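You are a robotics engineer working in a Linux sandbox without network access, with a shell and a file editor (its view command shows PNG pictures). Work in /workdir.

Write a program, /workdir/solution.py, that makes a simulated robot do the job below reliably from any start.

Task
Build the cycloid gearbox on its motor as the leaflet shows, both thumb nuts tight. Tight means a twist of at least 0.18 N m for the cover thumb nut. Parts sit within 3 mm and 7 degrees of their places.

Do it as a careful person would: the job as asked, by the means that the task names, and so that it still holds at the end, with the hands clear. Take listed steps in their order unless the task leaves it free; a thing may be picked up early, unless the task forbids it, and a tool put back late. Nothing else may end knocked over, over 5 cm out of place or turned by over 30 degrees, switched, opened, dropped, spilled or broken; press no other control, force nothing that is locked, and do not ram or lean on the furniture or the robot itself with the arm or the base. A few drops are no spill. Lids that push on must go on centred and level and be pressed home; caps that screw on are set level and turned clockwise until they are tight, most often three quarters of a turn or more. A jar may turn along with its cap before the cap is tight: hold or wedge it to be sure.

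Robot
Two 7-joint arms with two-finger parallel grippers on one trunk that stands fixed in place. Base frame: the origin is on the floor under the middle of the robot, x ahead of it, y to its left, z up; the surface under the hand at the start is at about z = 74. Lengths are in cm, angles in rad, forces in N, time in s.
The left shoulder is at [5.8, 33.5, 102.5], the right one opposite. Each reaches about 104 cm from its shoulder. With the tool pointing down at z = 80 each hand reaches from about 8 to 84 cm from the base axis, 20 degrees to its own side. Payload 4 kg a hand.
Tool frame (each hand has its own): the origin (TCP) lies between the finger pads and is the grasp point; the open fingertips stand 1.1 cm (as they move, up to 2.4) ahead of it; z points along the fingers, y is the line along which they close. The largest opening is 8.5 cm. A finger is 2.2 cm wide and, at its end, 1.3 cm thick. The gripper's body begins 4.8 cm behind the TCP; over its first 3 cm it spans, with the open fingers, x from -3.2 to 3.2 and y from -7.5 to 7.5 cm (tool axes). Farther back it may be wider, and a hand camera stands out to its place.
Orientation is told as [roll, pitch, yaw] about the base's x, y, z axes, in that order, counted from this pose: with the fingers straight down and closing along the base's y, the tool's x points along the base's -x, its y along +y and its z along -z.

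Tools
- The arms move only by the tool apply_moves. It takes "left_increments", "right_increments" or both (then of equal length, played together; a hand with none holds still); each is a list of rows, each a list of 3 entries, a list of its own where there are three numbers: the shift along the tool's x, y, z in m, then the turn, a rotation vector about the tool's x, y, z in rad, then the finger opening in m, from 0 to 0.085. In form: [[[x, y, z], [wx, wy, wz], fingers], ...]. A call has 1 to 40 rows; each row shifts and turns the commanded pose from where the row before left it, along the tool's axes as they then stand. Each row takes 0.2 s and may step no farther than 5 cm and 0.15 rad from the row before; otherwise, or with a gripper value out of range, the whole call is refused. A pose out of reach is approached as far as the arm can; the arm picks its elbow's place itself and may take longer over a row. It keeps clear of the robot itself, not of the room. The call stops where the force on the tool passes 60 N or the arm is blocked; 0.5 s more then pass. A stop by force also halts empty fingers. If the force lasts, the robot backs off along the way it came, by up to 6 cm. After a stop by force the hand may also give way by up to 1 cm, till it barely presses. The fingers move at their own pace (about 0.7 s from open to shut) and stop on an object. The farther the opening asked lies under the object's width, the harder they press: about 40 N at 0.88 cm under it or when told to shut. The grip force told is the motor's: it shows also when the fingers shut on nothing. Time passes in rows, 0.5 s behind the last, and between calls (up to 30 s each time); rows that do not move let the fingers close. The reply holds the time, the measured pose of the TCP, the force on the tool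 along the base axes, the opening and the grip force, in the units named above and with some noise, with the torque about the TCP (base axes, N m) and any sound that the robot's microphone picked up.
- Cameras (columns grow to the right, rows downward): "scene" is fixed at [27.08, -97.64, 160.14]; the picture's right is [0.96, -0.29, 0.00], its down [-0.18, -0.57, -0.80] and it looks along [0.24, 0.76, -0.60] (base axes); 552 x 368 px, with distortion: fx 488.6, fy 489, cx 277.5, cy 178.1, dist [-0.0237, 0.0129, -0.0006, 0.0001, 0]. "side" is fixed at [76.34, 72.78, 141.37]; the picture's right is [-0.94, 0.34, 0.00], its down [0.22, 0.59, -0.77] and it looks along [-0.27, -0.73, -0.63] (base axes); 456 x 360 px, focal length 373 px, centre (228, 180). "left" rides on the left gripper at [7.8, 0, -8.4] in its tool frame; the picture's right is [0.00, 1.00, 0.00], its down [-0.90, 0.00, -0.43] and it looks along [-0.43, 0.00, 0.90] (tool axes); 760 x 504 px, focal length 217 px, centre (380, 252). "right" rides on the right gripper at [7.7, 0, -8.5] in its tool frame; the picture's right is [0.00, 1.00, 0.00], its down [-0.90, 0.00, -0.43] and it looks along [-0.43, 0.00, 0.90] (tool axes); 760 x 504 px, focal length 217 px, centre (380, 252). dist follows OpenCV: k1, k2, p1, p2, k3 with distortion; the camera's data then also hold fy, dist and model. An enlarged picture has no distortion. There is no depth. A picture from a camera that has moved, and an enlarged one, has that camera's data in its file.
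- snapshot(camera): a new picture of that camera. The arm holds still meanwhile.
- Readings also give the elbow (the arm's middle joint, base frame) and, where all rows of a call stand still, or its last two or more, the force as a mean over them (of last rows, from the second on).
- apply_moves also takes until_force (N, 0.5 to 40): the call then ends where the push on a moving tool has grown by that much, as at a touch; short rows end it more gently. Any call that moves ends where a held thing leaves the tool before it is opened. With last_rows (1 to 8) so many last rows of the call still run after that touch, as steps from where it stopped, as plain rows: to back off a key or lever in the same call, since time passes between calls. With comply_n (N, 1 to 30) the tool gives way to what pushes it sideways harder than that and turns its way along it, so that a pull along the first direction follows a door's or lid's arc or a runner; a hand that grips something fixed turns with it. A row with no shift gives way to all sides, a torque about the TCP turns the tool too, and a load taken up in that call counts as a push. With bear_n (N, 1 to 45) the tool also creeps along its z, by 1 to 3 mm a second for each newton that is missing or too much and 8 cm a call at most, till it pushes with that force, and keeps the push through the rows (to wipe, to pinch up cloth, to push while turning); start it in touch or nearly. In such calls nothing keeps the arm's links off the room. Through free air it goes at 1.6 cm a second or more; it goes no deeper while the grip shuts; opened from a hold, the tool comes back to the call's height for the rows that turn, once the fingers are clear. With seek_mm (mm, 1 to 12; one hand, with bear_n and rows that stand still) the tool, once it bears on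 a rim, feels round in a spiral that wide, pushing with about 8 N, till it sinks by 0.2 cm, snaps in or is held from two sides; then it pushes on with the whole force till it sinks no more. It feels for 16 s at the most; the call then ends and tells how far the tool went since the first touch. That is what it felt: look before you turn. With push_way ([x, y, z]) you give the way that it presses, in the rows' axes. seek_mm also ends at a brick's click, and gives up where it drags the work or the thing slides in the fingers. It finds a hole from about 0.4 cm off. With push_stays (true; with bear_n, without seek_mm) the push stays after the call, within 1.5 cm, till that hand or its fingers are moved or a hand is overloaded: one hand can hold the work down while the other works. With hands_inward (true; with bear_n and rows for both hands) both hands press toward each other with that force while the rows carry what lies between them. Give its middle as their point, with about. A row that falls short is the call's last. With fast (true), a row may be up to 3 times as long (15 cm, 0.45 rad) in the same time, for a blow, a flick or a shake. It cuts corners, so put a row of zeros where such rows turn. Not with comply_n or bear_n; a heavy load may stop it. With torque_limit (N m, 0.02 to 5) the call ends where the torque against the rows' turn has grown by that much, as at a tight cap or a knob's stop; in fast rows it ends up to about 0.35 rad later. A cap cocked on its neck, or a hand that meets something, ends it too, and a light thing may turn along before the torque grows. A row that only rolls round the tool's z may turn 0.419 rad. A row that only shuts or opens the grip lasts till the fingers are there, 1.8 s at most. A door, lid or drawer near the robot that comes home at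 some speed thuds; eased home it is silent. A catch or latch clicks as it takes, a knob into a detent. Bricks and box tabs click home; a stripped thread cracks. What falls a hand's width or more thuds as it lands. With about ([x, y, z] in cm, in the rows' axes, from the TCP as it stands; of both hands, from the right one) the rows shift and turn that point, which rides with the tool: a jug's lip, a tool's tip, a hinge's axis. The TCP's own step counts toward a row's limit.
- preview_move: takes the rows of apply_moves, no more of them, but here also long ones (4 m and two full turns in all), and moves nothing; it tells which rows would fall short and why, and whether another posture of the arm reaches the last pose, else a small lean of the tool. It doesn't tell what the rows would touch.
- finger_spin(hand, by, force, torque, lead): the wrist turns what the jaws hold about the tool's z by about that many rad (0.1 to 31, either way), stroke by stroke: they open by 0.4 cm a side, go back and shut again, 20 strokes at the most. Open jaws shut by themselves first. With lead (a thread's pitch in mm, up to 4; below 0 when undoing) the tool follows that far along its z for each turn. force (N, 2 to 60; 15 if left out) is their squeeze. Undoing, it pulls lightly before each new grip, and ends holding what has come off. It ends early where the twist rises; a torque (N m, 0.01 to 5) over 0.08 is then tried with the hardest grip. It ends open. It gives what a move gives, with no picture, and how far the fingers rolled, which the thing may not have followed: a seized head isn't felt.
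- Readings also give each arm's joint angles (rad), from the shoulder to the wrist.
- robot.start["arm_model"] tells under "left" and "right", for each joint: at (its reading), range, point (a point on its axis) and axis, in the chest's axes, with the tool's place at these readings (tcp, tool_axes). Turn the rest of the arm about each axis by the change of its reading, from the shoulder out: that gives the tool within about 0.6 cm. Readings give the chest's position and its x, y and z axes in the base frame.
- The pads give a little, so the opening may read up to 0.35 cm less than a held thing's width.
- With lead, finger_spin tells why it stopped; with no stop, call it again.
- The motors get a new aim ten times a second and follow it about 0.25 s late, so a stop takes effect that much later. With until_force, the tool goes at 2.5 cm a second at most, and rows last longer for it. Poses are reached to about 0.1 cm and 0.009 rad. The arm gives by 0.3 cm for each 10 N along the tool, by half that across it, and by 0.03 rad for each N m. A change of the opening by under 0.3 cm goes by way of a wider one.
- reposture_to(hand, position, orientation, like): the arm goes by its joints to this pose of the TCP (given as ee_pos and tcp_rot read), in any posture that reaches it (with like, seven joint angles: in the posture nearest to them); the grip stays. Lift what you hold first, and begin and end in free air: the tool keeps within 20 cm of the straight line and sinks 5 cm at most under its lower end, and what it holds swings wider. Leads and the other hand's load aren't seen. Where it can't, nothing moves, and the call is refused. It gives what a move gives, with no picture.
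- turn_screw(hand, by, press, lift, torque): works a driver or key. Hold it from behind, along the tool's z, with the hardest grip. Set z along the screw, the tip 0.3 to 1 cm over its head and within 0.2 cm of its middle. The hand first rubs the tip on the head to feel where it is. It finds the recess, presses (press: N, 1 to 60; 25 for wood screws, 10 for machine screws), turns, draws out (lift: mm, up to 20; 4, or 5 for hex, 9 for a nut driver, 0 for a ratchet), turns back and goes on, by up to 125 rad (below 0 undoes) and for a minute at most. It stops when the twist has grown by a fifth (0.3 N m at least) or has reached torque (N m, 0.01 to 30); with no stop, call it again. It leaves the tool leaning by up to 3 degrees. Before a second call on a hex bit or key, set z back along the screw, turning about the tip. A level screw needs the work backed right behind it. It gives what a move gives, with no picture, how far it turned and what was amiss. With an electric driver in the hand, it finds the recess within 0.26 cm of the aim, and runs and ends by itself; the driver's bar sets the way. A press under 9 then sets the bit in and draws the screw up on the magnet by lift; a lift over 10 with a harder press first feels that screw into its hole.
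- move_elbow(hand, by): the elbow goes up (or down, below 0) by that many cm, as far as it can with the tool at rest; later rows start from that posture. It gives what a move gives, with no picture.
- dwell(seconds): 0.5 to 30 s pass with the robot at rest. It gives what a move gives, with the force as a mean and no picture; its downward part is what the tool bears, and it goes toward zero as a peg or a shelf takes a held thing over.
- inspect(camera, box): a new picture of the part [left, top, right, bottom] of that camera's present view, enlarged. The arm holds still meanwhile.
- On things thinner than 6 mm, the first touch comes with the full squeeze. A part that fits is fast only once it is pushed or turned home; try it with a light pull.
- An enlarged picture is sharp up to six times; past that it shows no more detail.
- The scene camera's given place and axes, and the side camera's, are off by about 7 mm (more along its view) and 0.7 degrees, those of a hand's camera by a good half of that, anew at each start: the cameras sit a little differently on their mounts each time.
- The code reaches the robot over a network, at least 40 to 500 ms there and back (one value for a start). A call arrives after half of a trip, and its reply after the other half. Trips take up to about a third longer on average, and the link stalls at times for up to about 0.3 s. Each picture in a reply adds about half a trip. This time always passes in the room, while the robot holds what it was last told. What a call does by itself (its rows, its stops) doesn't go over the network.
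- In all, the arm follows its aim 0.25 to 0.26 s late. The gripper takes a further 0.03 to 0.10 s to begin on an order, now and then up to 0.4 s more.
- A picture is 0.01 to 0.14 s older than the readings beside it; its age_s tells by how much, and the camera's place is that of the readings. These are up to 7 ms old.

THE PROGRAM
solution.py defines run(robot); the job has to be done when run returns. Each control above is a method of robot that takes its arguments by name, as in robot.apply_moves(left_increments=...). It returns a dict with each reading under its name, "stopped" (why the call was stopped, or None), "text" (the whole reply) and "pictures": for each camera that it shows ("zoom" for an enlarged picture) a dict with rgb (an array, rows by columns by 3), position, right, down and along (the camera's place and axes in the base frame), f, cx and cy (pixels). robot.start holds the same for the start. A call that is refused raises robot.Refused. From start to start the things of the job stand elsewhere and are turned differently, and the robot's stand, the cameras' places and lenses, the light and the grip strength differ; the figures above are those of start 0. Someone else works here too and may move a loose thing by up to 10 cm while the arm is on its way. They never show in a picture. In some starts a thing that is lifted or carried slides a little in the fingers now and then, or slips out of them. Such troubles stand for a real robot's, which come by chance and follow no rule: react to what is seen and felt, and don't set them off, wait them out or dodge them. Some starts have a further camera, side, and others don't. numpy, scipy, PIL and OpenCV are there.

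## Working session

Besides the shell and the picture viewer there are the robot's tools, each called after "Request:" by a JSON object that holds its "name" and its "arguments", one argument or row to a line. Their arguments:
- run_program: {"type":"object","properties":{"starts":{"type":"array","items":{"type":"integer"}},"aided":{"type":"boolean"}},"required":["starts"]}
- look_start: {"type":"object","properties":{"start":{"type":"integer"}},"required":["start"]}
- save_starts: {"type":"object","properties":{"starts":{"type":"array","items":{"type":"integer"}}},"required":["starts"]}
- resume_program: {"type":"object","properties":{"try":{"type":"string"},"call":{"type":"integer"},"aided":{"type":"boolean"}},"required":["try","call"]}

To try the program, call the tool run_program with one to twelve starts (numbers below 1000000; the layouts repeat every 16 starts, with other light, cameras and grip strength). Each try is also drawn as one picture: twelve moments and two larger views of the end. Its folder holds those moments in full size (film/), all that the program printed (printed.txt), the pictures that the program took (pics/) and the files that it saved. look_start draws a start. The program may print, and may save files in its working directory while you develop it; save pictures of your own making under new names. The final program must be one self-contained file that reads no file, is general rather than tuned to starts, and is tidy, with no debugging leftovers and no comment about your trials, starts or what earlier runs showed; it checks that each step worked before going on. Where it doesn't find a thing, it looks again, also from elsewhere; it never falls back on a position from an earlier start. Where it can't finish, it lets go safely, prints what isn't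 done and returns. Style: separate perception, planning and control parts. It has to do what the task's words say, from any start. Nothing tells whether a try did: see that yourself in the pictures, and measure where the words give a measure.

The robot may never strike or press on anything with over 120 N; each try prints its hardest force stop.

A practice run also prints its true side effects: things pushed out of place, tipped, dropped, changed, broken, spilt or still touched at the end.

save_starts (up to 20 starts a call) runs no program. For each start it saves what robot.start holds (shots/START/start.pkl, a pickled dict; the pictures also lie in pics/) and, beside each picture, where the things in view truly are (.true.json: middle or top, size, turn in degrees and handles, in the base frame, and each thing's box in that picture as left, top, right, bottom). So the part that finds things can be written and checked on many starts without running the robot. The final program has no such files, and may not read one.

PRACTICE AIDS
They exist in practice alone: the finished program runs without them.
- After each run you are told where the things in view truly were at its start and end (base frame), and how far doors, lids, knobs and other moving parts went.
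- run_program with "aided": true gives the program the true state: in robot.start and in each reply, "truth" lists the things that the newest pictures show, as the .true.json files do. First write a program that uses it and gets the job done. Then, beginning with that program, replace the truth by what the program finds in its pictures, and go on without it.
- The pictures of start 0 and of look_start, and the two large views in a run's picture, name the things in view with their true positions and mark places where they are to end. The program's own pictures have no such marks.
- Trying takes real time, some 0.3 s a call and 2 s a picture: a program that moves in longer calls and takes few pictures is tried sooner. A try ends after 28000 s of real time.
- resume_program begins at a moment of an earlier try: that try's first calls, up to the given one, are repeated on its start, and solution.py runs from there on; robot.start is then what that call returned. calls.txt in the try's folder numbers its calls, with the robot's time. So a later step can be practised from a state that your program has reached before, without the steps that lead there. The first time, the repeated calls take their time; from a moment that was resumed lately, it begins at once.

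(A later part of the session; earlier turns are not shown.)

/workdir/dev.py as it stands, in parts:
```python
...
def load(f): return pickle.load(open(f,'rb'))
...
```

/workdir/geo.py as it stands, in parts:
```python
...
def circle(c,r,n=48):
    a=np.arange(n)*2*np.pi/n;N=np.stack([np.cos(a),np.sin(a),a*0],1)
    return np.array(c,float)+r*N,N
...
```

```bash
cd /workdir; cat src/h_job.py dbg.py probe.py lg.sh show.py dev.py
```

```text
# ======================================================================================
# The job
# ======================================================================================

ELBOW_UP = [-0.5, 0.05, -0.3, 1.7, 0.0, 1.4, 0.3]
SURVEY = {"right": [(58, -34), (80, -34), (80, 0), (58, 0)], "left": [(58, 34), (80, 34)]}
CALIBRATION = [(0.0, 0.0, (3, 0, 18)), (1.2, 0.35, (0, 5, 12)), (2.3, 0.0, (0, 0, 10)), (1.8, -0.3, (8, -6, 15)),
               (0.0, 0.0, (0, 0, 10)), (-1.2, -0.35, (0, -5, 12)), (-1.8, 0.3, (8, 6, 19)), (-2.3, 0.0, (0, 0, 10))]
HOVER = 4.0


def rest_pose(hand):
    return tool_pose((36, 42 * hand.reach.sign, TABLE_HEIGHT + 34), np.pi)


class Job:
    def __init__(self, robot):
        self.hands = [Hand(robot, side) for side in SIDES]
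        self.bench = Bench()
        self.active = None

    def go(self, hand, goal, grip=None):
        """Takes a hand to `goal` over everything on the bench, once the other hand is out of the way."""
        if self.active not in (hand, None):
            self.go(self.active, rest_pose(self.active))
        self.active = hand
        self.adopt(hand)
        points = hand.points(hand.opening if grip is None else grip)
        way = route(hand, Room(self.bench, hand.held), goal, points)
        if way is None:
            raise Trouble(f"no free way for the {hand.side} hand")
        hand.move(*way, grip=grip)

    def adopt(self, hand):
        """Each arm has the housing a little elsewhere in its own readings."""
        if hand.housing is not None:
            self.bench.housing, self.bench.table = hand.housing, hand.housing[2, 3] - PLATE_HEIGHT

    def wide_view(self, hand, place):
        point = np.array([*place[:2], self.bench.table])
        tool = next(hand.reach.vantages(point, (5, 0, 33)), None)
        if tool is None:
            raise Trouble("no view of that place")
        self.go(hand, tool, 8.5)
        return hand.picture((380, 140), 1.8)

    def survey(self):
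        return self.bench.take_in([self.wide_view(hand, place) for hand in self.hands for place in SURVEY[hand.side]])

    def begin(self):
        for hand in self.hands:
            hand.call("reposture_to", hand=hand.side, position=rest_pose(hand)[:3, 3].tolist(),
                      orientation=[0.0, 0.0, np.pi], like=ELBOW_UP)
        self.survey()
        log('missing', self.bench.missing(), self.bench.housing[:3, 3])  # DBG
        if self.bench.housing[1, 0] > 0:
            self.bench.housing = self.bench.housing @ upright((0, 0, 0), np.pi)

    def calibrate(self, hand):
        """Finds how the hand's camera sits on its mount, and the housing as this arm reads it."""
        middle, views = self.bench.housing[:3, 3], []
        for roll, lean, spot in CALIBRATION:
            sideways = lean * heading(hand.reach.bearing(middle))
            tool = next(hand.reach.vantages(middle, spot, (roll,), sideways), None)
            if tool is not None:
                self.go(hand, tool, 8.5)
                views.append(hand.look(middle + ring(5.0, 12)))
        mount, housing, miss = calibrate(views, housing_shape(), self.bench.housing)
        log('calib', hand.side, len(views), mount, housing[:3, 3], yaw_of(housing), miss)  # DBG
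        if miss > 1.5:
            raise Trouble(f"the {hand.side} camera could not be calibrated")
        hand.mount, hand.housing = mount, housing
        self.adopt(hand)

    def examine(self, hand, thing):
        """Measures a standing thing from close by."""
        kind, place = thing.kind, thing.frame[:3, 3].copy()
        place[2] = self.bench.table + (RACK_FLOOR if kind is ROLLER else 0)
        view = hand.look(place + np.vstack([ring(kind.radius + 1.3, 12) + z * UP for z in (0, kind.height)]))
        frames = [upright(place, yaw) for yaw in kind.yaws(0.1 / kind.radius)]
        score, frame = search(view, kind.shape, frames, 1.5, grip=hand.opening)[0]
        frame, agreement = refine([view], kind.shape, frame, (0.3, 0.3, 0, 0, 0, 0.1 * bool(kind.period)),
                                  grip=hand.opening)
        log('examine', view.n, kind.name, f'{score:.2f} {agreement:.2f}', frame[:3, 3], np.degrees(yaw_of(frame)).round(1))  # DBG
        if score < 0.45:
            raise Trouble(f"the {kind.name} is not where it was")
        thing.frame = frame

    def take(self, thing, step):
        """Picks a thing up; gives the plan that it followed."""
        kind, near = thing.kind, None
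        for _ in range(5):
            plan = make_plan(self.hands, self.bench, thing, step, near)
            if plan is None:
                raise Trouble(f"no way to take the {kind.name}")
            hand, hover = plan.hand, raised(plan.grasp, HOVER)
            log('plan', hand.side, plan.grasp[:3, 3], tool_angles(plan.grasp), None if plan.spot is None else plan.spot[:2, 3])  # DBG
            if hand.housing is None:
                self.calibrate(hand)
                continue
            shift, angle = hand.error(hover)
            if near is hand and shift < 1.5 and angle < 0.3:
                break
            self.go(hand, hover, open_for(kind))
            self.examine(hand, thing)
            near = hand
        else:
            raise Trouble(f"the {kind.name} keeps changing its place")
        hand.move(hover, pace=1.0)
        if hand.lower(plan.grasp, 6):
            raise Trouble(f"the fingers met something at the {kind.name}")
        hand.trim(plan.grasp)
        hand.set_grip(max(0, kind.width - 1.3))
        log('grip', hand.opening, hand.reply[hand.side + '_grip_force'], hand.force, hand.tool[:3, 3] - plan.grasp[:3, 3])  # DBG
        hand.held, hand.hold = thing, inverse(thing.frame) @ hand.tool
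        self.check_hold(hand)
        hand.move(hover, pace=1.5)
        return plan

    def check_hold(self, hand):
        """Measures how the part sits in the fingers."""
        kind, frame = hand.held.kind, hand.tool @ inverse(hand.hold)
        view = hand.look(carry(frame, np.vstack([ring(kind.radius + 0.6, 12) + z * UP for z in (0, kind.height)])))
        frames = [frame @ upright((0, 0, 0), yaw) for yaw in np.arange(-2, 3) * 0.04 * bool(kind.period)]
        score, found = search(view, kind.shape, frames, 0.6, grip=hand.opening)[0]
        spin = 0.1 * bool(kind.period)
        found, agreement = refine([view], kind.shape, found, (0.3, 0.3, 0, 0, 0, spin), grip=hand.opening)
        free, agreement2 = refine([view], kind.shape, found, (0.3, 0.3, 0.3, .1, .1, spin), grip=hand.opening)  # DBG
        d = lambda f: np.r_[hand.tool[:3, :3].T @ (f[:3, 3] - frame[:3, 3]), hand.tool[:3, :3].T @ turn_vector(f[:3, :3] @ frame[:3, :3].T)]  # DBG
        log('hold', view.n, f'{score:.2f} {agreement:.2f}', d(found), f'{agreement2:.2f}', d(free), hand.opening)  # DBG
        hand.hold = inverse(found) @ hand.tool

    def let_go(self, hand, opening):
        hand.set_grip(opening)
        hand.held = hand.hold = None

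    def set_down(self, hand, spot):
        thing = hand.held
        self.go(hand, raised(spot @ hand.hold, 2.0))
        touched = hand.lower(raised(spot @ hand.hold, -0.3), 2, 0.3)
        thing.frame = hand.tool @ inverse(hand.hold)
        log('down', touched, thing.frame[:3, 3] - spot[:3, 3], hand.force)  # DBG
        self.let_go(hand, open_for(thing.kind))
        hand.move(raised(hand.aim, HOVER), pace=1.5)

    def put_in(self, hand, step):
        thing = hand.held
        _, seat = best_seat(hand, Room(self.bench, thing), step, hand.hold)
        self.go(hand, raised(seat, step.lead_in + 2.0) @ hand.hold)
        self.check_hold(hand)
        above = raised(seat, step.lead_in + 0.3) @ hand.hold
        hand.move(above, pace=1.0)
        hand.trim(above)
        state = lambda: ((inverse(seat) @ hand.tool @ inverse(hand.hold))[:3, 3], hand.force, (hand.reply['stopped'] or '')[29:75], hand.reply['clock'])  # DBG
        log('above', *state())  # DBG
        hand.lower(raised(seat, -0.3) @ hand.hold, 6, 0.4)
        log('lower', *state())  # DBG
        hand.press(10)
        log('press', *state())  # DBG
        if (hand.tool @ inverse(hand.hold))[2, 3] - seat[2, 3] > 0.25:
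            hand.press(12, seek_mm=3)
            log('seek', *state(), tool_angles(hand.tool)[1], hand.reply['clock'])  # DBG
        hand.look(carry(seat, ring(thing.kind.radius + 1, 12)))  # DBG
        self.let_go(hand, release_for(thing.kind))
        self.bench.loose.remove(thing)
        self.bench.fitted.append(Thing(thing.kind, inverse(self.bench.housing) @ seat))
        hand.move(raised(hand.aim, HOVER), pace=1.5)
        hand.look(carry(seat, ring(thing.kind.radius + 2, 12)))  # DBG

    def do(self, step):
        while True:
            thing = min((thing for thing in self.bench.loose if thing.kind is step.kind),
                        key=lambda thing: distance(thing.frame, self.bench.housing @ step.seat))
            plan = self.take(thing, step)
            if plan.spot is None:
                return self.put_in(plan.hand, step)
            self.set_down(plan.hand, plan.spot)


import pickle, time as _time
_N=[0]
_pic=Hand.picture
def _picture(self,middle,zoom):
    v=_pic(self,middle,zoom);_N[0]+=1
    import sys
    who=[];f=sys._getframe(1)
    while f and len(who)<4:
        if f.f_code.co_name not in('look','_picture'): who.append(f.f_code.co_name)
        f=f.f_back
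    v.n=_N[0]
    ok,buf=cv2.imencode('.png',v.rgb)
    c=v.stated
    pickle.dump(dict(png=buf,f=v.focal,cx=v.centre[0]+.5,cy=v.centre[1]+.5,position=c[:3,3],right=c[:3,0],down=c[:3,1],along=c[:3,2],mount=self.mount,tool=v.tool,opening=self.opening,side=self.side,who=who,housing=self.housing,clock=self.reply['clock']),open('v%03d.pkl'%_N[0],'wb'))
    return v
Hand.picture=_picture
np.set_printoptions(suppress=True,precision=3,linewidth=160)
_C=[0]
_LOG=open('log.txt','w')
def log(*a):
    print(f'[{_C[0]}]',*a,file=_LOG,flush=True)
class Counted:
    def __init__(s,r): s._r=r;s.start=r.start;s.Refused=r.Refused
    def __getattr__(s,n):
        f=getattr(s._r,n)
        def g(**k):
            _C[0]+=1;r=f(**k)
            if n not in('inspect',):
                open('replies.txt','a').write(f"[{_C[0]}] {n} {({a:(b if 'incr' not in a else len(b)) for a,b in k.items()})}\n{r['text']}\n")
            return r
        return g
def save(job,i):
    b=job.bench
    d=dict(bench=dict(b.__dict__,loose=[(t.kind.name,t.frame) for t in b.loose],fitted=[(t.kind.name,t.frame) for t in b.fitted]),i=i,calls=_C[0],n=_N[0],active=job.active and job.active.side,
        hands={h.side:{k:getattr(h,k) for k in('mount','housing','aim','grip','camera_on_tool','lens','size')} for h in job.hands},start=job.start0)
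    pickle.dump(d,open(f'ck{i:02d}.pkl','wb'));log('== checkpoint',i,'call',_C[0])
def restore(robot,f):
    d=pickle.load(open(f,'rb'));now=robot.start;robot.start=d['start'];job=Job(robot);job.start0=d['start'];b=job.bench
    b.__dict__.update(d['bench']);K={k.name:k for k in KIT}
    b.loose=[Thing(K[n],f) for n,f in d['bench']['loose']];b.fitted=[Thing(K[n],f) for n,f in d['bench']['fitted']]
    _C[0]=d['calls'];_N[0]=d['n']
    now=robot.dwell(seconds=.5)
    for h in job.hands:
        h.__dict__.update(d['hands'][h.side]);h.take_in(now)
        if h.side==d['active']: job.active=h
    return job,d['i']
def run(robot):
    robot=Counted(robot)
    if RESUME: job,i=restore(robot,RESUME)
    else:
        job=Job(robot);job.start0=robot.start;job.begin();i=0
    steps=ordered_steps(job.hands,job.bench)
    for k in range(i,UPTO):
        if k>i or not RESUME: save(job,k)
        job.do(steps[k])
    save(job,UPTO)
#!/bin/bash
sed 's/np.float64//g; s/array//g; s/  */ /g' runs/$1*/log.txt | cut -c1-260
from dev import *
r=sys.argv[1];ns=[int(x) for x in sys.argv[2:]]
ims=[]
for n in ns:
    im=V(r,n).rgb[:,:,::-1].copy();cv2.putText(im,str(n),(5,30),0,1,(0,0,255),2);ims.append(im)
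mos(ims,'v/a.png',3 if len(ims)>4 else 2,.7 if len(ims)>4 else .9)
import glob,pickle,json,sys
exec(''.join(open(f).read() for f in sorted(glob.glob('/workdir/src/[a-h]_*.py'))))
from mos import mos
np.set_printoptions(suppress=True,precision=3,linewidth=160)
def load(f): return pickle.load(open(f,'rb'))
def overlay(v,items,s=2,crop=True,pad=25,size=None):
    im=cv2.resize(v.rgb[:,:,::-1],None,fx=s,fy=s,interpolation=cv2.INTER_CUBIC);al=[]
    for it in items:
        o=Outline(v,*it);al.append(o.pixels)
        for u in o.pixels: cv2.circle(im,(int(round((u[0]+.5)*s-.5)),int(round((u[1]+.5)*s-.5))),1,(255,0,255),-1)
    al=np.vstack(al)
    if crop and len(al):
        a=np.maximum((al.min(0)-pad)*s,0).astype(int);b=((al.max(0)+pad)*s).astype(int);im=im[a[1]:b[1],a[0]:b[0]]
    if size: k=size/max(im.shape[:2]);im=cv2.resize(im,None,fx=k,fy=k,interpolation=cv2.INTER_AREA)
    return im
def V(run,n):
    d=load(glob.glob(f'/workdir/runs/{run}{"" if "start" in run else "*"}/v{n:03d}.pkl')[0]);d['rgb']=cv2.imdecode(d['png'],cv2.IMREAD_UNCHANGED)
    v=View(d,d['mount'],d['tool']);v.d=d;return v
def truth(start):
    T={}
    for f in glob.glob(f'/workdir/shots/{start%16}/pics/*.true.json'):
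        for t in json.load(open(f))['things']: T[(t['name'],tuple(t['centre']))]=t
    return list(T.values())
```

Request:
{"name": "resume_program", "arguments": {
  "try": "013_start0",
  "call": 176
}}

```text
start 0: the program ran to its end; ended at 560 s after 160 calls; force stops 0; side effects: gb roller4 is still touched; picture: runs/014_start0/film.png
truly, at the start (base frame, cm): yellow cam middle [71.2, -3.4, 74.6], turned -17.0 degrees; orange lobed disc middle [55.8, 7.6, 74.5], turned -151.0 degrees; green cam middle [44.6, -10.2, 74.6], turned -2.0 degrees; blue lobed disc middle [49.3, 23.2, 74.5], turned -172.0 degrees; ring roller middle [46.0, -24.9, 76.9], turned -71.0 degrees; ring roller middle [47.3, -28.9, 76.9], turned -71.0 degrees; ring roller middle [48.6, -32.9, 76.9], turned -71.0 degrees; ring roller middle [50.0, -36.9, 76.9], turned -71.0 degrees; ring roller middle [50.7, -23.3, 76.9], turned -71.0 degrees; ring roller middle [52.0, -27.3, 76.9], turned -71.0 degrees; ring roller middle [53.4, -31.3, 76.9], turned -71.0 degrees; ring roller middle [54.7, -35.3, 76.9], turned -71.0 degrees; output flange middle [59.8, 38.6, 76.9], turned 89.0 degrees; ball bearing middle [64.2, -19.1, 74.5], turned -109.0 degrees; gearbox cover middle [76.2, -24.8, 74.9], turned 56.0 degrees; cover thumb nut middle [55.9, 21.9, 74.7], turned 172.0 degrees
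truly, at the end (base frame, cm): yellow cam middle [58.4, -6.2, 80.8], turned -84.0 degrees; orange lobed disc middle [58.5, -6.2, 80.9], turned -148.0 degrees; green cam middle [48.3, -8.7, 74.6], turned -35.0 degrees; blue lobed disc middle [49.3, 23.2, 74.5], turned -172.0 degrees; ring roller middle [46.0, -24.9, 76.9], turned -71.0 degrees; ring roller middle [47.3, -28.9, 76.9], turned -71.0 degrees; ring roller middle [48.6, -32.9, 76.9], turned -71.0 degrees; ring roller middle [50.0, -36.9, 76.9], turned -71.0 degrees; ring roller middle [60.7, -3.6, 82.6], turned -85.0 degrees; ring roller middle [52.0, -27.3, 76.9], turned -71.0 degrees; ring roller middle [53.4, -31.3, 76.9], turned -71.0 degrees; ring roller middle [54.7, -35.3, 76.9], turned -71.0 degrees; output flange middle [59.8, 38.6, 76.9], turned 89.0 degrees; ball bearing middle [64.2, -19.1, 74.5], turned -109.0 degrees; gearbox cover middle [76.2, -24.8, 74.9], turned 56.0 degrees; cover thumb nut middle [55.9, 21.9, 74.7], turned 172.0 degrees
```

```bash
cd /workdir; ls runs; head -5 runs/013_start0/calls.txt; wc -l runs/01[234]*/calls.txt; sed -n 120,135p runs/013_start0/calls.txt | cut -c1-150;  sed -n 170,180p runs/013_start0/calls.txt | cut -c1-150; head -5 runs/014_start0/calls.txt | cut -c1-150; ./lg.sh 014; ./lg.sh 013
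```

```text
002_start0
003_start0
004_start0
005_start0
006_start0
007_start0
008_start0
009_start0
009_start13
009_start2
009_start3
009_start7
009_start9
010_start0
011_start1
011_start11
011_start13
011_start14
011_start15
011_start2
011_start3
011_start4
011_start5
011_start7
011_start8
011_start9
012_start0
013_start0
014_start0
1 7.3 s reposture_to
2 14.9 s reposture_to
3 17.3 s apply_moves
4 17.6 s inspect
5 19.6 s apply_moves
  127 runs/012_start0/calls.txt
  245 runs/013_start0/calls.txt
  336 runs/014_start0/calls.txt
  708 total
120 234.3 s apply_moves
121 235.9 s apply_moves
122 237.3 s apply_moves
123 246.6 s apply_moves
124 246.9 s inspect
125 248.4 s apply_moves
126 249.7 s apply_moves
127 249.9 s inspect
128 251.4 s dwell
129 255.5 s apply_moves
130 256.9 s dwell
131 257.9 s apply_moves
132 262.7 s apply_moves
133 264.0 s dwell
134 265.1 s apply_moves
135 265.4 s inspect
170 320.0 s apply_moves
171 320.3 s inspect
172 322.4 s apply_moves
173 323.8 s apply_moves
174 325.1 s dwell
175 326.1 s apply_moves
176 326.4 s inspect
177 331.4 s apply_moves
178 334.9 s apply_moves
179 335.3 s inspect
180 337.8 s apply_moves
1 7.3 s reposture_to
2 14.9 s reposture_to
3 17.3 s apply_moves
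4 17.6 s inspect
5 19.6 s apply_moves
[177] plan right [ 50.844 -23.334 80.398] ((-1.9198621771937623), ([-0.094, 0.034, 0. ])) None
[182] examine 45 roller 0.59 0.73 [ 50.597 -23.28 74.556] -0.0
[182] plan right [ 50.623 -23.21 80.354] ((-1.9198621771937623), ([-0.094, 0.034, 0. ])) None
[188] grip 1.01 40.0 [0.2 0.2 0.6] [-0.013 0. -0.014]
[189] hold 46 0.55 0.52 [-0.579 -0.061 0.058 0. -0. -0. ] 0.60 [-0.423 0.004 -0.191 -0.025 0.032 0.002] 1.01
[192] hold 47 0.72 0.71 [ 0.668 -0.059 -0.064 0. -0. -0. ] 0.96 [ 0.525 -0.07 0.162 0.006 0.003 -0.001] 1.01
[194] hold 48 0.77 0.90 [-0.053 -0.005 0.005 0. -0. -0. ] 0.96 [-0.089 -0.015 0.082 0.007 0.004 -0.001] 1.01
[336] hold 49 0.62 0.62 [-0.045 0.011 0.005 -0. 0. 0. ] 0.97 [ 0.372 -0.004 0.01 0.003 0.099 -0.001] 1.01
[128] plan left [ 44.57 -10.009 76.723] ((3.141592653589793), ([ 0., -0., 0.])) None
[135] examine 35 green cam 0.71 0.69 [ 44.458 -10.214 73.83 ] -3.2
[135] plan left [ 44.458 -10.214 76.554] ((3.141592653589793), ([ 0., -0., 0.])) None
[140] grip 2.21 39.8 [0.1 0.1 0.8] [-0.008 -0.006 0.076]
[141] hold 36 0.71 0.80 [-0.023 -0.007 -0. 0. -0. -0.01 ] 0.93 [ 0.091 -0.016 -0.113 0.008 0.033 -0.013] 2.21
[144] hold 37 0.59 0.72 [ 0.053 0.088 -0. -0. 0. 0.006] 0.91 [ 0.119 0.091 -0.052 0.002 0.034 -0.003] 2.21
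[146] above [-0.016 0.049 2.08 ] [-0.3 0.2 -0.1] 282.5
[147] lower [-0.041 -0.026 1.5 ] [ 0. 0.7 -0.6] the force on the tool changed by as much as w 284.2
[148] press [-0.01 0.04 1.55] [-3.7 2.7 10.3] 285.6
[149] seek [-0.087 -0.018 -0.09 ] [ 0. -0.3 0.9] it sank and bears again, or is held from two 288.6 [-0.013 -0.031 0. ] 288.6
[153] == checkpoint 3 call 153
[153] plan left [49.413 23.611 76.187] ((2.5681273279345134), ([ 0., -0., 0.])) None
[155] examine 40 blue disc 0.81 0.66 [49.315 23.269 73.83 ] 8.3
[155] plan left [49.239 23.139 76.018] ((2.613968751287406), ([ 0., -0., 0.])) None
[159] grip 5.67 39.8 [ 0.2 0.5 -0.2] [-0.009 0.031 0.002]
[160] hold 41 0.77 0.69 [ 0.008 0.092 0. 0. 0. -0.011] 0.75 [ 0.124 0.089 -0.118 0.004 -0.001 -0.009] 5.67
[163] hold 42 0.79 0.62 [ 0.07 0.004 0.001 -0. 0. 0.001] 0.77 [-0.069 -0.001 0.174 -0.001 -0.008 0.001] 5.67
[168] above [ 0.007 -0.029 1.36 ] [ 0.6 -0.2 -0.1] 316.7
[169] lower [ 0.015 -0.109 -0.08 ] [-0.8 0.5 3.2] 318.6
[170] press [ 0.018 -0.106 -0.08 ] [-2.8 2.1 10.4] 320.0
[176] == checkpoint 4 call 176
[176] plan right [ 50.819 -23.403 80.3 ] ((-1.9198621771937623), ([ 0., -0., 0.])) None
[179] examine 45 roller 0.64 0.46 [ 50.587 -23.32 74.456] -0.0
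[179] plan right [ 50.587 -23.32 80.156] ((-1.9198621771937623), ([ 0., -0., 0.])) None
[186] grip 1.0 39.5 [0. 0.5 0.9] [ 0.033 0.02 -0.006]
[187] hold 46 0.57 0.71 [-0.121 -0.064 -0.001 0. -0. 0. ] 0.77 [ 0.015 -0.14 -0.224 0.008 -0.015 0. ] 1.0
[190] hold 47 0.39 0.70 [-0.078 0.006 -0.001 -0. 0. -0. ] 0.83 [-0.041 0.192 -0.245 -0.055 -0.045 -0. ] 1.0
[194] above [0.001 0.036 3.53 ] [ 0.2 0.6 -1.4] 356.2
[195] lower [0.055 0.057 0.69 ] [-1.3 -0.2 0.5] ): the force on the tool changed by as much as 359.1
[196] press [0.059 0.088 0.68 ] [-2.2 -0.6 10.2] 360.5
[197] seek [ 0.008 -0.109 -0.191] [0.1 0.1 2.3] : it sank and bears again, or is held from two 366.6 [-0.015 -0.029 0. ] 366.6
[201] == checkpoint 5 call 201
[201] plan right [ 52.166 -27.382 80.3 ] ((2.617993877991494), ([ 0., -0., 0.])) None
[203] examine 50 roller 0.62 0.55 [ 51.745 -27.244 74.456] -0.0
[203] plan right [ 51.745 -27.244 80.156] ((2.617993877991494), ([ 0., -0., 0.])) None
[207] grip 0.98 39.3 [-0.2 0.6 0.6] [0.015 0.064 0.024]
[208] hold 51 0.58 0.80 [ 0.055 -0.029 -0. -0. -0. 0. ] 0.78 [-0.125 -0.01 0.068 -0.003 -0.029 0. ] 0.98
[211] hold 52 0.40 0.53 [-0.009 -0.001 0. 0. 0. 0. ] 0.59 [ 0.592 -0.025 0.006 0.006 0.141 -0. ] 0.98
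[217] above [-0.003 0.016 3.47 ] [0.2 0.6 0. ] 397.1
[218] lower [-0.003 0.086 0.7 ] [-0.2 0.3 0. ] ): the force on the tool changed by as much as 400.0
[219] press [0.018 0.038 0.7 ] [-3.4 -1.7 10.3] 401.4
[220] seek [0.806 0.34 0.65 ] [-0.7 -1.5 8.6] 408.4 [-0.001 -0.003 0. ] 408.4
[226] == checkpoint 6 call 226
[226] plan right [ 46.083 -25.007 80.3 ] ((2.617993877991494), ([ 0., -0., 0.])) None
[228] examine 55 roller 0.63 0.45 [ 45.668 -24.916 74.456] 0.0
[228] plan right [ 45.668 -24.916 80.156] ((2.617993877991494), ([ 0., -0., 0.])) None
[232] grip 0.98 39.9 [-0.2 0.9 0.2] [0.022 0.016 0.034]
[233] hold 56 0.55 0.88 [-0.008 -0.001 -0. -0. 0. -0. ] 0.82 [0.046 0.016 0.081 0.006 0.017 0. ] 0.98
[236] hold 57 0.47 0.62 [-0.035 -0.105 -0. -0. -0. 0. ] 0.67 [-0.07 0.159 -0.158 -0.051 -0.033 -0. ] 0.98
[237] above [ 0.029 -0.005 3.541] [-0.4 0. -0.1] 433.8
[238] lower [-0.047 0.074 -0.11 ] [-2.2 -0.3 2.2] 436.6
[239] press [-0.02 0.09 -0.16] [-3.4 -0.6 8.7] 438.1
[245] == checkpoint 7 call 245
```

View /workdir/runs/014_start0/film.png

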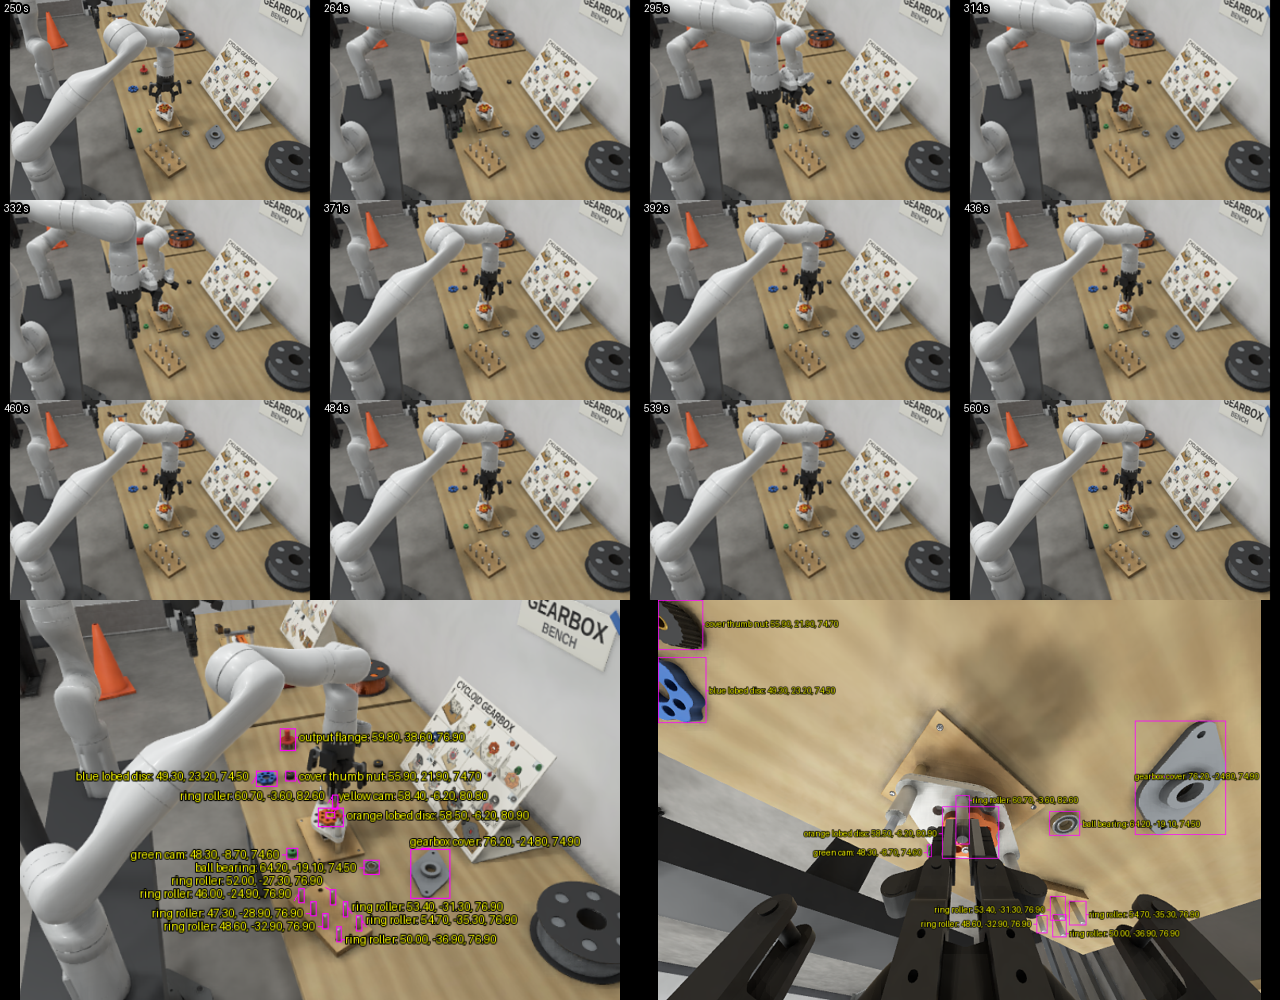

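```bash
cd /workdir; paste runs/013_start0/calls.txt runs/014_start0/calls.txt | sed -n '1,4p;98,104p;124,180p' | cut -c1-120; ls runs/014_start0 runs/014_start0/film; head -c 1500 runs/013_start0/replies.txt
```

```text
1 7.3 s reposture_to	1 7.3 s reposture_to
2 14.9 s reposture_to	2 14.9 s reposture_to
3 17.3 s apply_moves	3 17.3 s apply_moves
4 17.6 s inspect	4 17.6 s inspect
98 194.4 s apply_moves	98 194.4 s apply_moves
99 199.4 s apply_moves	99 199.4 s apply_moves
100 199.7 s inspect	100 199.7 s inspect
101 201.1 s apply_moves	101 201.1 s apply_moves
102 202.5 s apply_moves	102 202.5 s apply_moves
103 202.8 s inspect	103 202.8 s inspect
104 207.8 s apply_moves	104 207.8 s apply_moves
124 246.9 s inspect	124 246.9 s inspect
125 248.4 s apply_moves	125 248.4 s apply_moves
126 249.7 s apply_moves	126 249.7 s apply_moves
127 249.9 s inspect	127 249.9 s inspect
128 251.4 s dwell	128 251.4 s dwell
129 255.5 s apply_moves	129 255.5 s apply_moves
130 256.9 s dwell	130 256.9 s dwell
131 257.9 s apply_moves	131 257.9 s apply_moves
132 262.7 s apply_moves	132 262.7 s apply_moves
133 264.0 s dwell	133 263.8 s dwell
134 265.1 s apply_moves	134 264.9 s apply_moves
135 265.4 s inspect	135 265.2 s inspect
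136 267.7 s apply_moves	136 267.6 s apply_moves
137 270.1 s apply_moves	137 270.0 s apply_moves
138 271.3 s apply_moves	138 271.0 s apply_moves
139 272.3 s apply_moves	139 272.0 s apply_moves
140 273.8 s apply_moves	140 274.2 s apply_moves
141 274.0 s inspect	141 274.5 s inspect
142 275.9 s apply_moves	142 276.2 s apply_moves
143 279.6 s apply_moves	143 279.4 s apply_moves
144 279.9 s inspect	144 279.6 s inspect
145 281.4 s apply_moves	145 281.3 s apply_moves
146 282.5 s apply_moves	146 282.3 s apply_moves
147 284.2 s apply_moves	147 284.4 s apply_moves
148 285.6 s apply_moves	148 285.9 s apply_moves
149 288.6 s apply_moves	149 291.5 s apply_moves
150 288.9 s inspect	150 291.8 s inspect
151 290.4 s apply_moves	151 293.3 s apply_moves
152 292.0 s apply_moves	152 294.8 s apply_moves
153 292.3 s inspect	153 295.1 s inspect
154 297.1 s apply_moves	154 300.7 s apply_moves
155 297.4 s inspect	155 300.9 s inspect
156 299.4 s apply_moves	156 303.0 s apply_moves
157 301.9 s apply_moves	157 305.4 s apply_moves
158 302.9 s apply_moves	158 306.5 s apply_moves
159 304.3 s apply_moves	159 307.7 s apply_moves
160 304.6 s inspect	160 308.0 s inspect
161 306.6 s apply_moves	161 310.0 s apply_moves
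162 310.6 s apply_moves	162 314.2 s apply_moves
163 311.0 s inspect	163 314.5 s inspect
164 312.6 s apply_moves	164 316.2 s apply_moves
165 313.6 s apply_moves	165 317.2 s apply_moves
166 314.6 s apply_moves	166 318.0 s apply_moves
167 315.6 s apply_moves	167 319.1 s apply_moves
168 316.7 s apply_moves	168 320.1 s apply_moves
169 318.6 s apply_moves	169 322.3 s apply_moves
170 320.0 s apply_moves	170 323.7 s apply_moves
171 320.3 s inspect	171 324.0 s inspect
172 322.4 s apply_moves	172 325.8 s apply_moves
173 323.8 s apply_moves	173 327.4 s apply_moves
174 325.1 s dwell	174 328.7 s dwell
175 326.1 s apply_moves	175 329.7 s apply_moves
176 326.4 s inspect	176 330.1 s inspect
177 331.4 s apply_moves	177 331.5 s dwell
178 334.9 s apply_moves	178 336.9 s apply_moves
179 335.3 s inspect	179 338.2 s dwell
180 337.8 s apply_moves	180 341.2 s apply_moves
runs/014_start0:
calls.txt
film
film.png
log.txt
map.npy
pics
printed.txt
replies.txt
solution.py
v045.pkl
v046.pkl
v047.pkl
v048.pkl
v049.pkl

runs/014_start0/film:
00_250s.png
01_264s.png
02_295s.png
03_314s.png
04_332s.png
05_371s.png
06_392s.png
07_436s.png
08_460s.png
09_484s.png
10_539s.png
11_560s.png
[128] dwell {'seconds': 0.5}
clock: 251.4
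left_ee_pos: [36.13, 41.58, 108.06]
left_tcp_rot: [0.002, -0.007, -3.14]
left_contact_force: [0.2, -0.8, -0.9]
left_mean force: [0.02, 0.06, 0.07]
left_wrist_torque: [-0.01, 0.0, 0.04]
left_opening: 2.68
left_grip_force: 0.0
left_joint angles: [-0.531, 0.023, -0.255, 1.726, 0.005, 1.4, 0.272]
left_elbow: [6.64, 33.87, 144.57]
right_ee_pos: [58.51, -6.26, 86.32]
right_tcp_rot: [-0.007, 0.018, -1.781]
right_contact_force: [0.0, 0.0, 0.1]
right_mean force: [0.06, 0.23, 0.01]
right_wrist_torque: [0.0, -0.01, 0.0]
right_opening: 6.09
right_grip_force: 0.0
right_joint angles: [0.148, 0.92, -0.674, 1.201, 0.546, 1.19, 0.546]
right_elbow: [38.9, -28.87, 128.22]
chest position: [-0.01, 0.0, 102.47]
chest axes: [[1.0, 0.0, 0.0], [0.0, 1.0, 0.0], [0.0, 0.0, 1.0]]
[129] apply_moves {'right_increments': 11}
clock: 255.5
left_ee_pos: [36.13, 41.58, 108.06]
left_tcp_rot: [0.002, -0.007, -3.14]
left_contact_force: [-0.1, -0.3, -0.2]
left_wrist_torque: [-0.02, -0.01, -0.03]
left_opening: 2.68
left_grip_force: 0.0
left_joint angles: [-0.531, 0.023, -0.255, 1.726, 0.005, 1.4, 0.272]
left_elbow: [6.64, 33.87, 144.57]
right_ee_pos: [36.52, -42.0, 108.2]
right_tcp_rot: [0.002, -0.007, -3.134]
right_contact_force: [-0.6, 0.2, 0.3]
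right_wrist_torque: [0.04, 0.02, -0.02]
right_opening: 6.09
right_grip_force: 0.1
right_joint angles: [-0.682, 0.038, -0.41, 1.709, 0.021, 1.403, 0.276]
right_elbow: [6.55, -34.31, 144.43]
right joints allow a turn about the tool'
```

```bash
cd /workdir; python3 -c "
import numpy as np
np.set_printoptions(suppress=True,precision=3,linewidth=160)
D=np.load('runs/014_start0/map.npy');print(D[np.argsort(D[:,6])])
import cv2
im=np.full((800,800,3),255,np.uint8)
for d in D:
    c=(0,160,0) if d[6]<.6 else (0,140,255) if d[6]<.8 else (0,0,255)
    p=lambda a,b:(int(400+a*1600),int(400-b*1600))
    cv2.circle(im,p(d[4],d[5]),6,c,-1);cv2.line(im,p(d[0],d[1]),p(d[4],d[5]),c,1)
    cv2.putText(im,'%.2f'%d[6],p(d[4],d[5]),0,.4,(0,0,0))
for r in(.1,.2):cv2.circle(im,(400,400),int(r*1600),(200,200,200))
cv2.imwrite('v/a.png',im)
"
```

```text
[[-0.032  0.039 -0.012 -0.042 -0.097 -0.014  0.428  0.    -0.282  0.284 -0.5  ]
 [-0.092 -0.12  -0.078 -0.103 -0.109 -0.076  0.448  0.    -0.    -0.141 -0.1  ]
 [-0.01  -0.025 -0.05  -0.089 -0.1   -0.082  0.448  0.     1.202 -0.215  0.1  ]
 [-0.088  0.074 -0.144  0.045 -0.182  0.016  0.467  0.    -3.041 -0.346 -0.4  ]
 [-0.063 -0.068 -0.177 -0.061 -0.177 -0.033  0.498  0.    -0.849 -0.281 -0.3  ]
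 [-0.075  0.106 -0.083  0.085 -0.083 -0.012  0.528  0.    -0.218 -2.474  0.8  ]
 [-0.059  0.071 -0.118  0.074 -0.117 -0.001  0.568  0.     0.841 -3.396  0.7  ]
 [ 0.091 -0.074  0.06  -0.053  0.012 -0.041  0.568  0.     1.485  0.067  0.1  ]
 [-0.088 -0.155 -0.11  -0.109 -0.128 -0.071  0.968  1.     0.141 -0.142  0.3  ]
 [ 0.01  -0.126 -0.075 -0.038 -0.068 -0.031  1.109  1.     0.424 -0.001  1.4  ]
 [ 0.021 -0.096 -0.096 -0.024 -0.075 -0.003  1.118  1.     0.283  0.141  0.3  ]
 [ 0.058 -0.061  0.014  0.046  0.038 -0.038  1.128  1.    -0.781 -1.2    0.6  ]
 [ 0.143  0.019  0.168 -0.012  0.126  0.002  1.137  1.    -0.214 -0.777  0.6  ]
 [ 0.085 -0.037  0.038 -0.     0.028 -0.051  1.138  1.     0.283  0.141  0.   ]
 [ 0.001 -0.112  0.01  -0.088  0.017 -0.081  1.138  1.    -0.636  0.214  0.3  ]
 [ 0.071 -0.057  0.063 -0.121  0.07  -0.086  1.138  1.     0.141 -0.     0.   ]
 [ 0.076  0.017 -0.009  0.079 -0.023  0.065  1.138  1.    -0.425 -0.423  0.4  ]
 [ 0.127  0.004  0.068 -0.069  0.118 -0.076  1.147  1.     1.202 -0.074  0.2  ]
 [ 0.084 -0.151 -0.003 -0.125 -0.017 -0.139  1.147  1.    -0.425 -0.14  -0.2  ]
 [ 0.145  0.04   0.099  0.031  0.092  0.01   1.148  1.    -0.354 -0.211  0.7  ]
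 [ 0.144  0.132  0.027  0.084  0.061  0.054  1.148  1.     0.282 -0.566  0.5  ]
 [-0.055  0.151 -0.128  0.17  -0.093  0.148  1.148  1.    -0.213 -0.212  0.7  ]
 [-0.096  0.116 -0.081  0.161 -0.093  0.148  1.148  1.    -0.706  0.284  0.8  ]
 [ 0.078 -0.052  0.015 -0.082  0.099 -0.068  1.148  1.    -0.919 -0.069  0.4  ]
 [ 0.089  0.137  0.157  0.099  0.151  0.104  1.148  1.     0.069 -0.637 -0.3  ]
 [ 0.107 -0.036  0.106 -0.09   0.122 -0.082  1.148  1.     0.212 -0.071  1.5  ]
 [-0.02   0.012 -0.059 -0.025 -0.029 -0.002  1.148  1.    -0.212 -0.07   0.8  ]
 [-0.073  0.026 -0.018 -0.02  -0.031 -0.055  1.148  1.    -0.707  0.002 -0.1  ]
 [ 0.033  0.138  0.007  0.186  0.056  0.178  1.148  1.    -0.141  0.142  0.6  ]
 [ 0.113  0.138  0.007  0.141  0.014  0.119  1.149  1.     0.636 -0.072  0.1  ]
 [ 0.119 -0.104  0.085 -0.165  0.086 -0.126  1.149  1.    -0.069  0.778  0.3  ]
 [-0.031 -0.143  0.008 -0.162  0.022 -0.176  1.157  1.     0.638  0.493  0.6  ]
 [-0.022 -0.083 -0.031 -0.125 -0.017 -0.125  1.157  1.    -1.484  0.216  0.2  ]
 [ 0.003 -0.022  0.071 -0.138  0.099 -0.139  1.158  1.    -0.85  -0.705 -0.8  ]
 [ 0.044 -0.086  0.026 -0.17   0.033 -0.191  1.158  1.    -0.069  0.778  0.3  ]
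 [-0.01   0.055 -0.135  0.12  -0.029  0.141  1.158  1.     0.352 -0.779  0.8  ]
 [ 0.032  0.145 -0.071  0.133 -0.028  0.147  1.158  1.    -0.424  0.001  0.6  ]
 [ 0.18  -0.046  0.196 -0.069  0.21  -0.041  1.158  1.    -0.214 -0.777 -0.3  ]
 [ 0.017  0.125 -0.055  0.187 -0.049  0.151  1.158  1.    -0.215 -1.202 -0.7  ]
 [ 0.152 -0.139  0.05  -0.104  0.071 -0.097  1.158  1.     0.707  0.14   1.6  ]
 [-0.013 -0.028  0.009 -0.007  0.001  0.008  1.159  1.    -0.284 -0.424  0.   ]
 [-0.066  0.073 -0.035  0.141 -0.07   0.091  1.159  1.    -0.426 -0.848  0.4  ]
 [ 0.024  0.075 -0.011  0.023 -0.011  0.08   1.167  1.    -0.426 -0.565  0.8  ]
 [ 0.188 -0.042  0.198 -0.11   0.255 -0.153  1.168  1.     0.708  0.281  1.1  ]
 [ 0.05  -0.024  0.103 -0.088  0.048 -0.112  1.168  1.     0.494 -0.213  0.6  ]
 [ 0.059  0.091  0.123  0.086  0.131  0.118  1.168  1.    -0.494  0.213  0.5  ]
 [ 0.141  0.136  0.14   0.098  0.154  0.112  1.168  1.    -0.426 -0.706  1.5  ]
 [-0.04   0.141  0.007  0.046 -0.015  0.042  1.168  1.     0.     0.141  0.5  ]
 [ 0.101  0.047  0.07   0.059  0.077  0.066  1.168  1.    -0.495 -0.211  0.3  ]
 [ 0.199  0.154  0.249  0.114  0.244  0.094  1.168  1.     0.283 -0.142  0.5  ]
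 [ 0.136 -0.083  0.067 -0.038  0.101 -0.085  1.168  1.    -0.214 -0.636  0.5  ]
 [ 0.163 -0.141  0.099 -0.142  0.092 -0.163  1.168  1.    -0.138  1.273  0.5  ]
 [ 0.166 -0.088  0.182 -0.07   0.217 -0.049  1.168  1.    -0.496 -0.352  0.6  ]
 [ 0.116 -0.155  0.199 -0.111  0.22  -0.104  1.168  1.    -0.213 -0.353  0.2  ]
 [ 0.035  0.095  0.13   0.048  0.118  0.077  1.168  1.    -0.636  0.072 -0.5  ]
 [ 0.127 -0.001  0.103 -0.044  0.125 -0.037  1.169  1.     0.568  0.989  0.3  ]
 [ 0.082  0.073  0.137  0.118  0.136  0.113  1.169  1.     0.777 -0.497  1.   ]
 [ 0.167  0.103  0.116  0.212  0.116  0.198  1.169  1.    -0.14   0.566  0.5  ]
 [ 0.157 -0.149  0.183 -0.193  0.151 -0.276  1.177  1.    -0.07   0.212  0.2  ]
 [ 0.063  0.139  0.063  0.085  0.054  0.123  1.178  1.    -0.142 -0.141  0.5  ]
 [ 0.106  0.048  0.121  0.128  0.095  0.101  1.178  1.     0.282 -0.566  0.6  ]
 [ 0.179 -0.139  0.136 -0.146  0.185 -0.111  1.178  1.     0.636 -0.072  0.6  ]
 [ 0.19   0.02   0.136  0.117  0.115  0.115  1.178  1.     0.495  0.211 -0.2  ]
 [ 0.194  0.146  0.211  0.154  0.204  0.133  1.179  1.    -0.143 -0.565 -0.4  ]
 [ 0.178  0.15   0.254  0.073  0.254  0.101  1.188  1.    -0.496 -0.352 -0.1  ]
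 [ 0.159  0.013  0.202  0.056  0.196  0.103  1.188  1.     0.424 -0.001  0.5  ]
 [ 0.046  0.125 -0.063  0.18  -0.023  0.179  1.188  1.     0.001  0.283  0.   ]
 [ 0.145 -0.159  0.138 -0.084  0.145 -0.091  1.188  1.    -1.346 -1.058  0.6  ]
 [ 0.185 -0.013  0.233  0.017  0.197  0.027  1.189  1.     0.283  0.141 -0.1  ]
 [ 0.086  0.158  0.058  0.265  0.079  0.23   1.198  1.    -0.002 -0.849  0.   ]]
```

View /workdir/v/a.png

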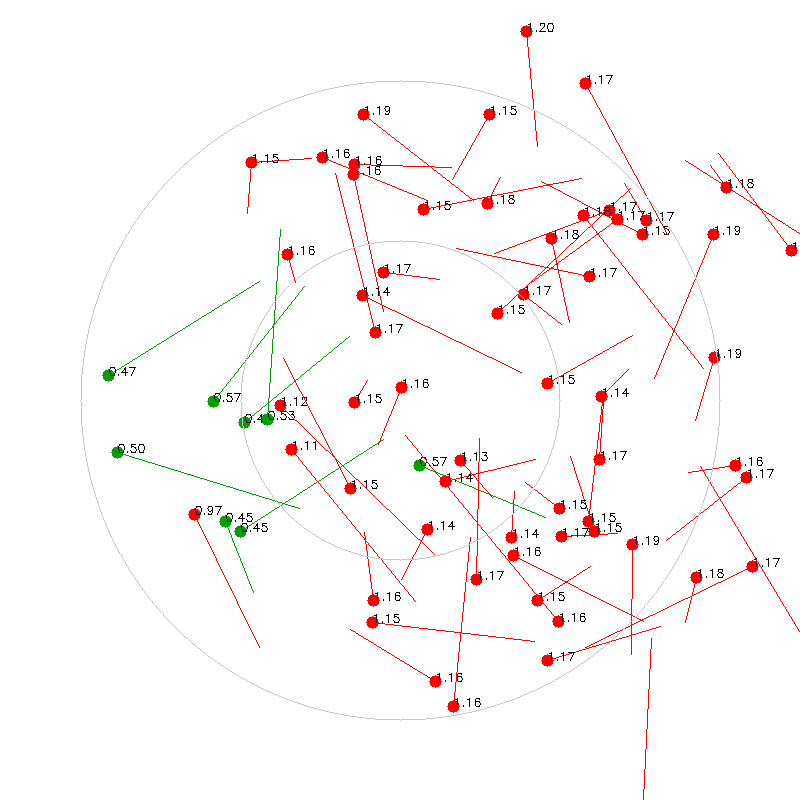

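```bash
cd /workdir; python3 -c "
import numpy as np
np.set_printoptions(suppress=True,precision=2,linewidth=160)
D=np.load('runs/014_start0/map.npy')
for i,d in enumerate(D[:70]): print(i,d[[4,5,6]],'IN' if d[6]<1 else '',end=' | ')
"; python3 show.py 014 46 47 48 49
```

```text
0 [ 0.01 -0.04  0.57] IN | 1 [-0.13 -0.07  0.97] IN | 2 [0.06 0.05 1.15]  | 3 [0.14 0.11 1.17]  | 4 [0.05 0.12 1.18]  | 5 [ 0.15 -0.09  1.19]  | 6 [ 0.15 -0.28  1.18]  | 7 [ 0.09 -0.13  1.15]  | 8 [0.2  0.1  1.19]  | 9 [-0.1  -0.08  0.45] IN | 10 [-0.11 -0.08  0.45] IN | 11 [0.08 0.07 1.17]  | 12 [ 0.03 -0.05  1.14]  | 13 [0.24 0.09 1.17]  | 14 [0.09 0.1  1.18]  | 15 [ 0.12 -0.08  1.15]  | 16 [-0.12 -0.    0.57] IN | 17 [ 0.04 -0.04  1.13]  | 18 [-0.02  0.18  1.19]  | 19 [ 0.21 -0.04  1.16]  | 20 [ 0.07 -0.09  1.14]  | 21 [ 0.1  -0.07  1.15]  | 22 [-0.05  0.15  1.16]  | 23 [-0.1  -0.01  0.43] IN | 24 [-0.08 -0.01  0.53] IN | 25 [ 0.1  -0.09  1.17]  | 26 [ 0.09 -0.16  1.17]  | 27 [ 0.02 -0.08  1.14]  | 28 [0.12 0.08 1.17]  | 29 [ 0.02 -0.18  1.16]  | 30 [-0.07 -0.    1.12]  | 31 [-0.03 -0.06  1.15]  | 32 [-0.03  0.14  1.16]  | 33 [-0.02  0.04  1.17]  | 34 [-0.07 -0.03  1.11]  | 35 [0.15 0.1  1.15]  | 36 [-0.03  0.15  1.16]  | 37 [ 0.05 -0.11  1.17]  | 38 [0.08 0.23 1.2 ]  | 39 [0.2  0.03 1.19]  | 40 [ 0.12 -0.04  1.17]  | 41 [0.13 0.12 1.17]  | 42 [-0.01  0.08  1.17]  | 43 [0.01 0.12 1.15]  | 44 [-0.07  0.09  1.16]  | 45 [0.25 0.1  1.19]  | 46 [-0.09  0.15  1.15]  | 47 [0.2  0.13 1.18]  | 48 [-0.09  0.15  1.15]  | 49 [0.12 0.2  1.17]  | 50 [ 0.03 -0.19  1.16]  | 51 [0.15 0.11 1.17]  | 52 [-0.03 -0.    1.15]  | 53 [0.06 0.18 1.15]  | 54 [-0.18  0.02  0.47] IN | 55 [-0.02 -0.14  1.15]  | 56 [ 0.22 -0.1   1.17]  | 57 [ 0.12 -0.08  1.15]  | 58 [ 0.19 -0.11  1.18]  | 59 [ 0.07 -0.1   1.16]  | 60 [ 0.1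  -0.14  1.16]  | 61 [0.11 0.12 1.18]  | 62 [-0.02 -0.13  1.16]  | 63 [ 0.22 -0.05  1.17]  | 64 [-0.18 -0.03  0.5 ] IN | 65 [-0.02  0.07  1.14]  | 66 [0.13 0.   1.14]  | 67 [0.   0.01 1.16]  | 68 [0.09 0.01 1.15]  | 69 [ 0.25 -0.15  1.17]  | 
```

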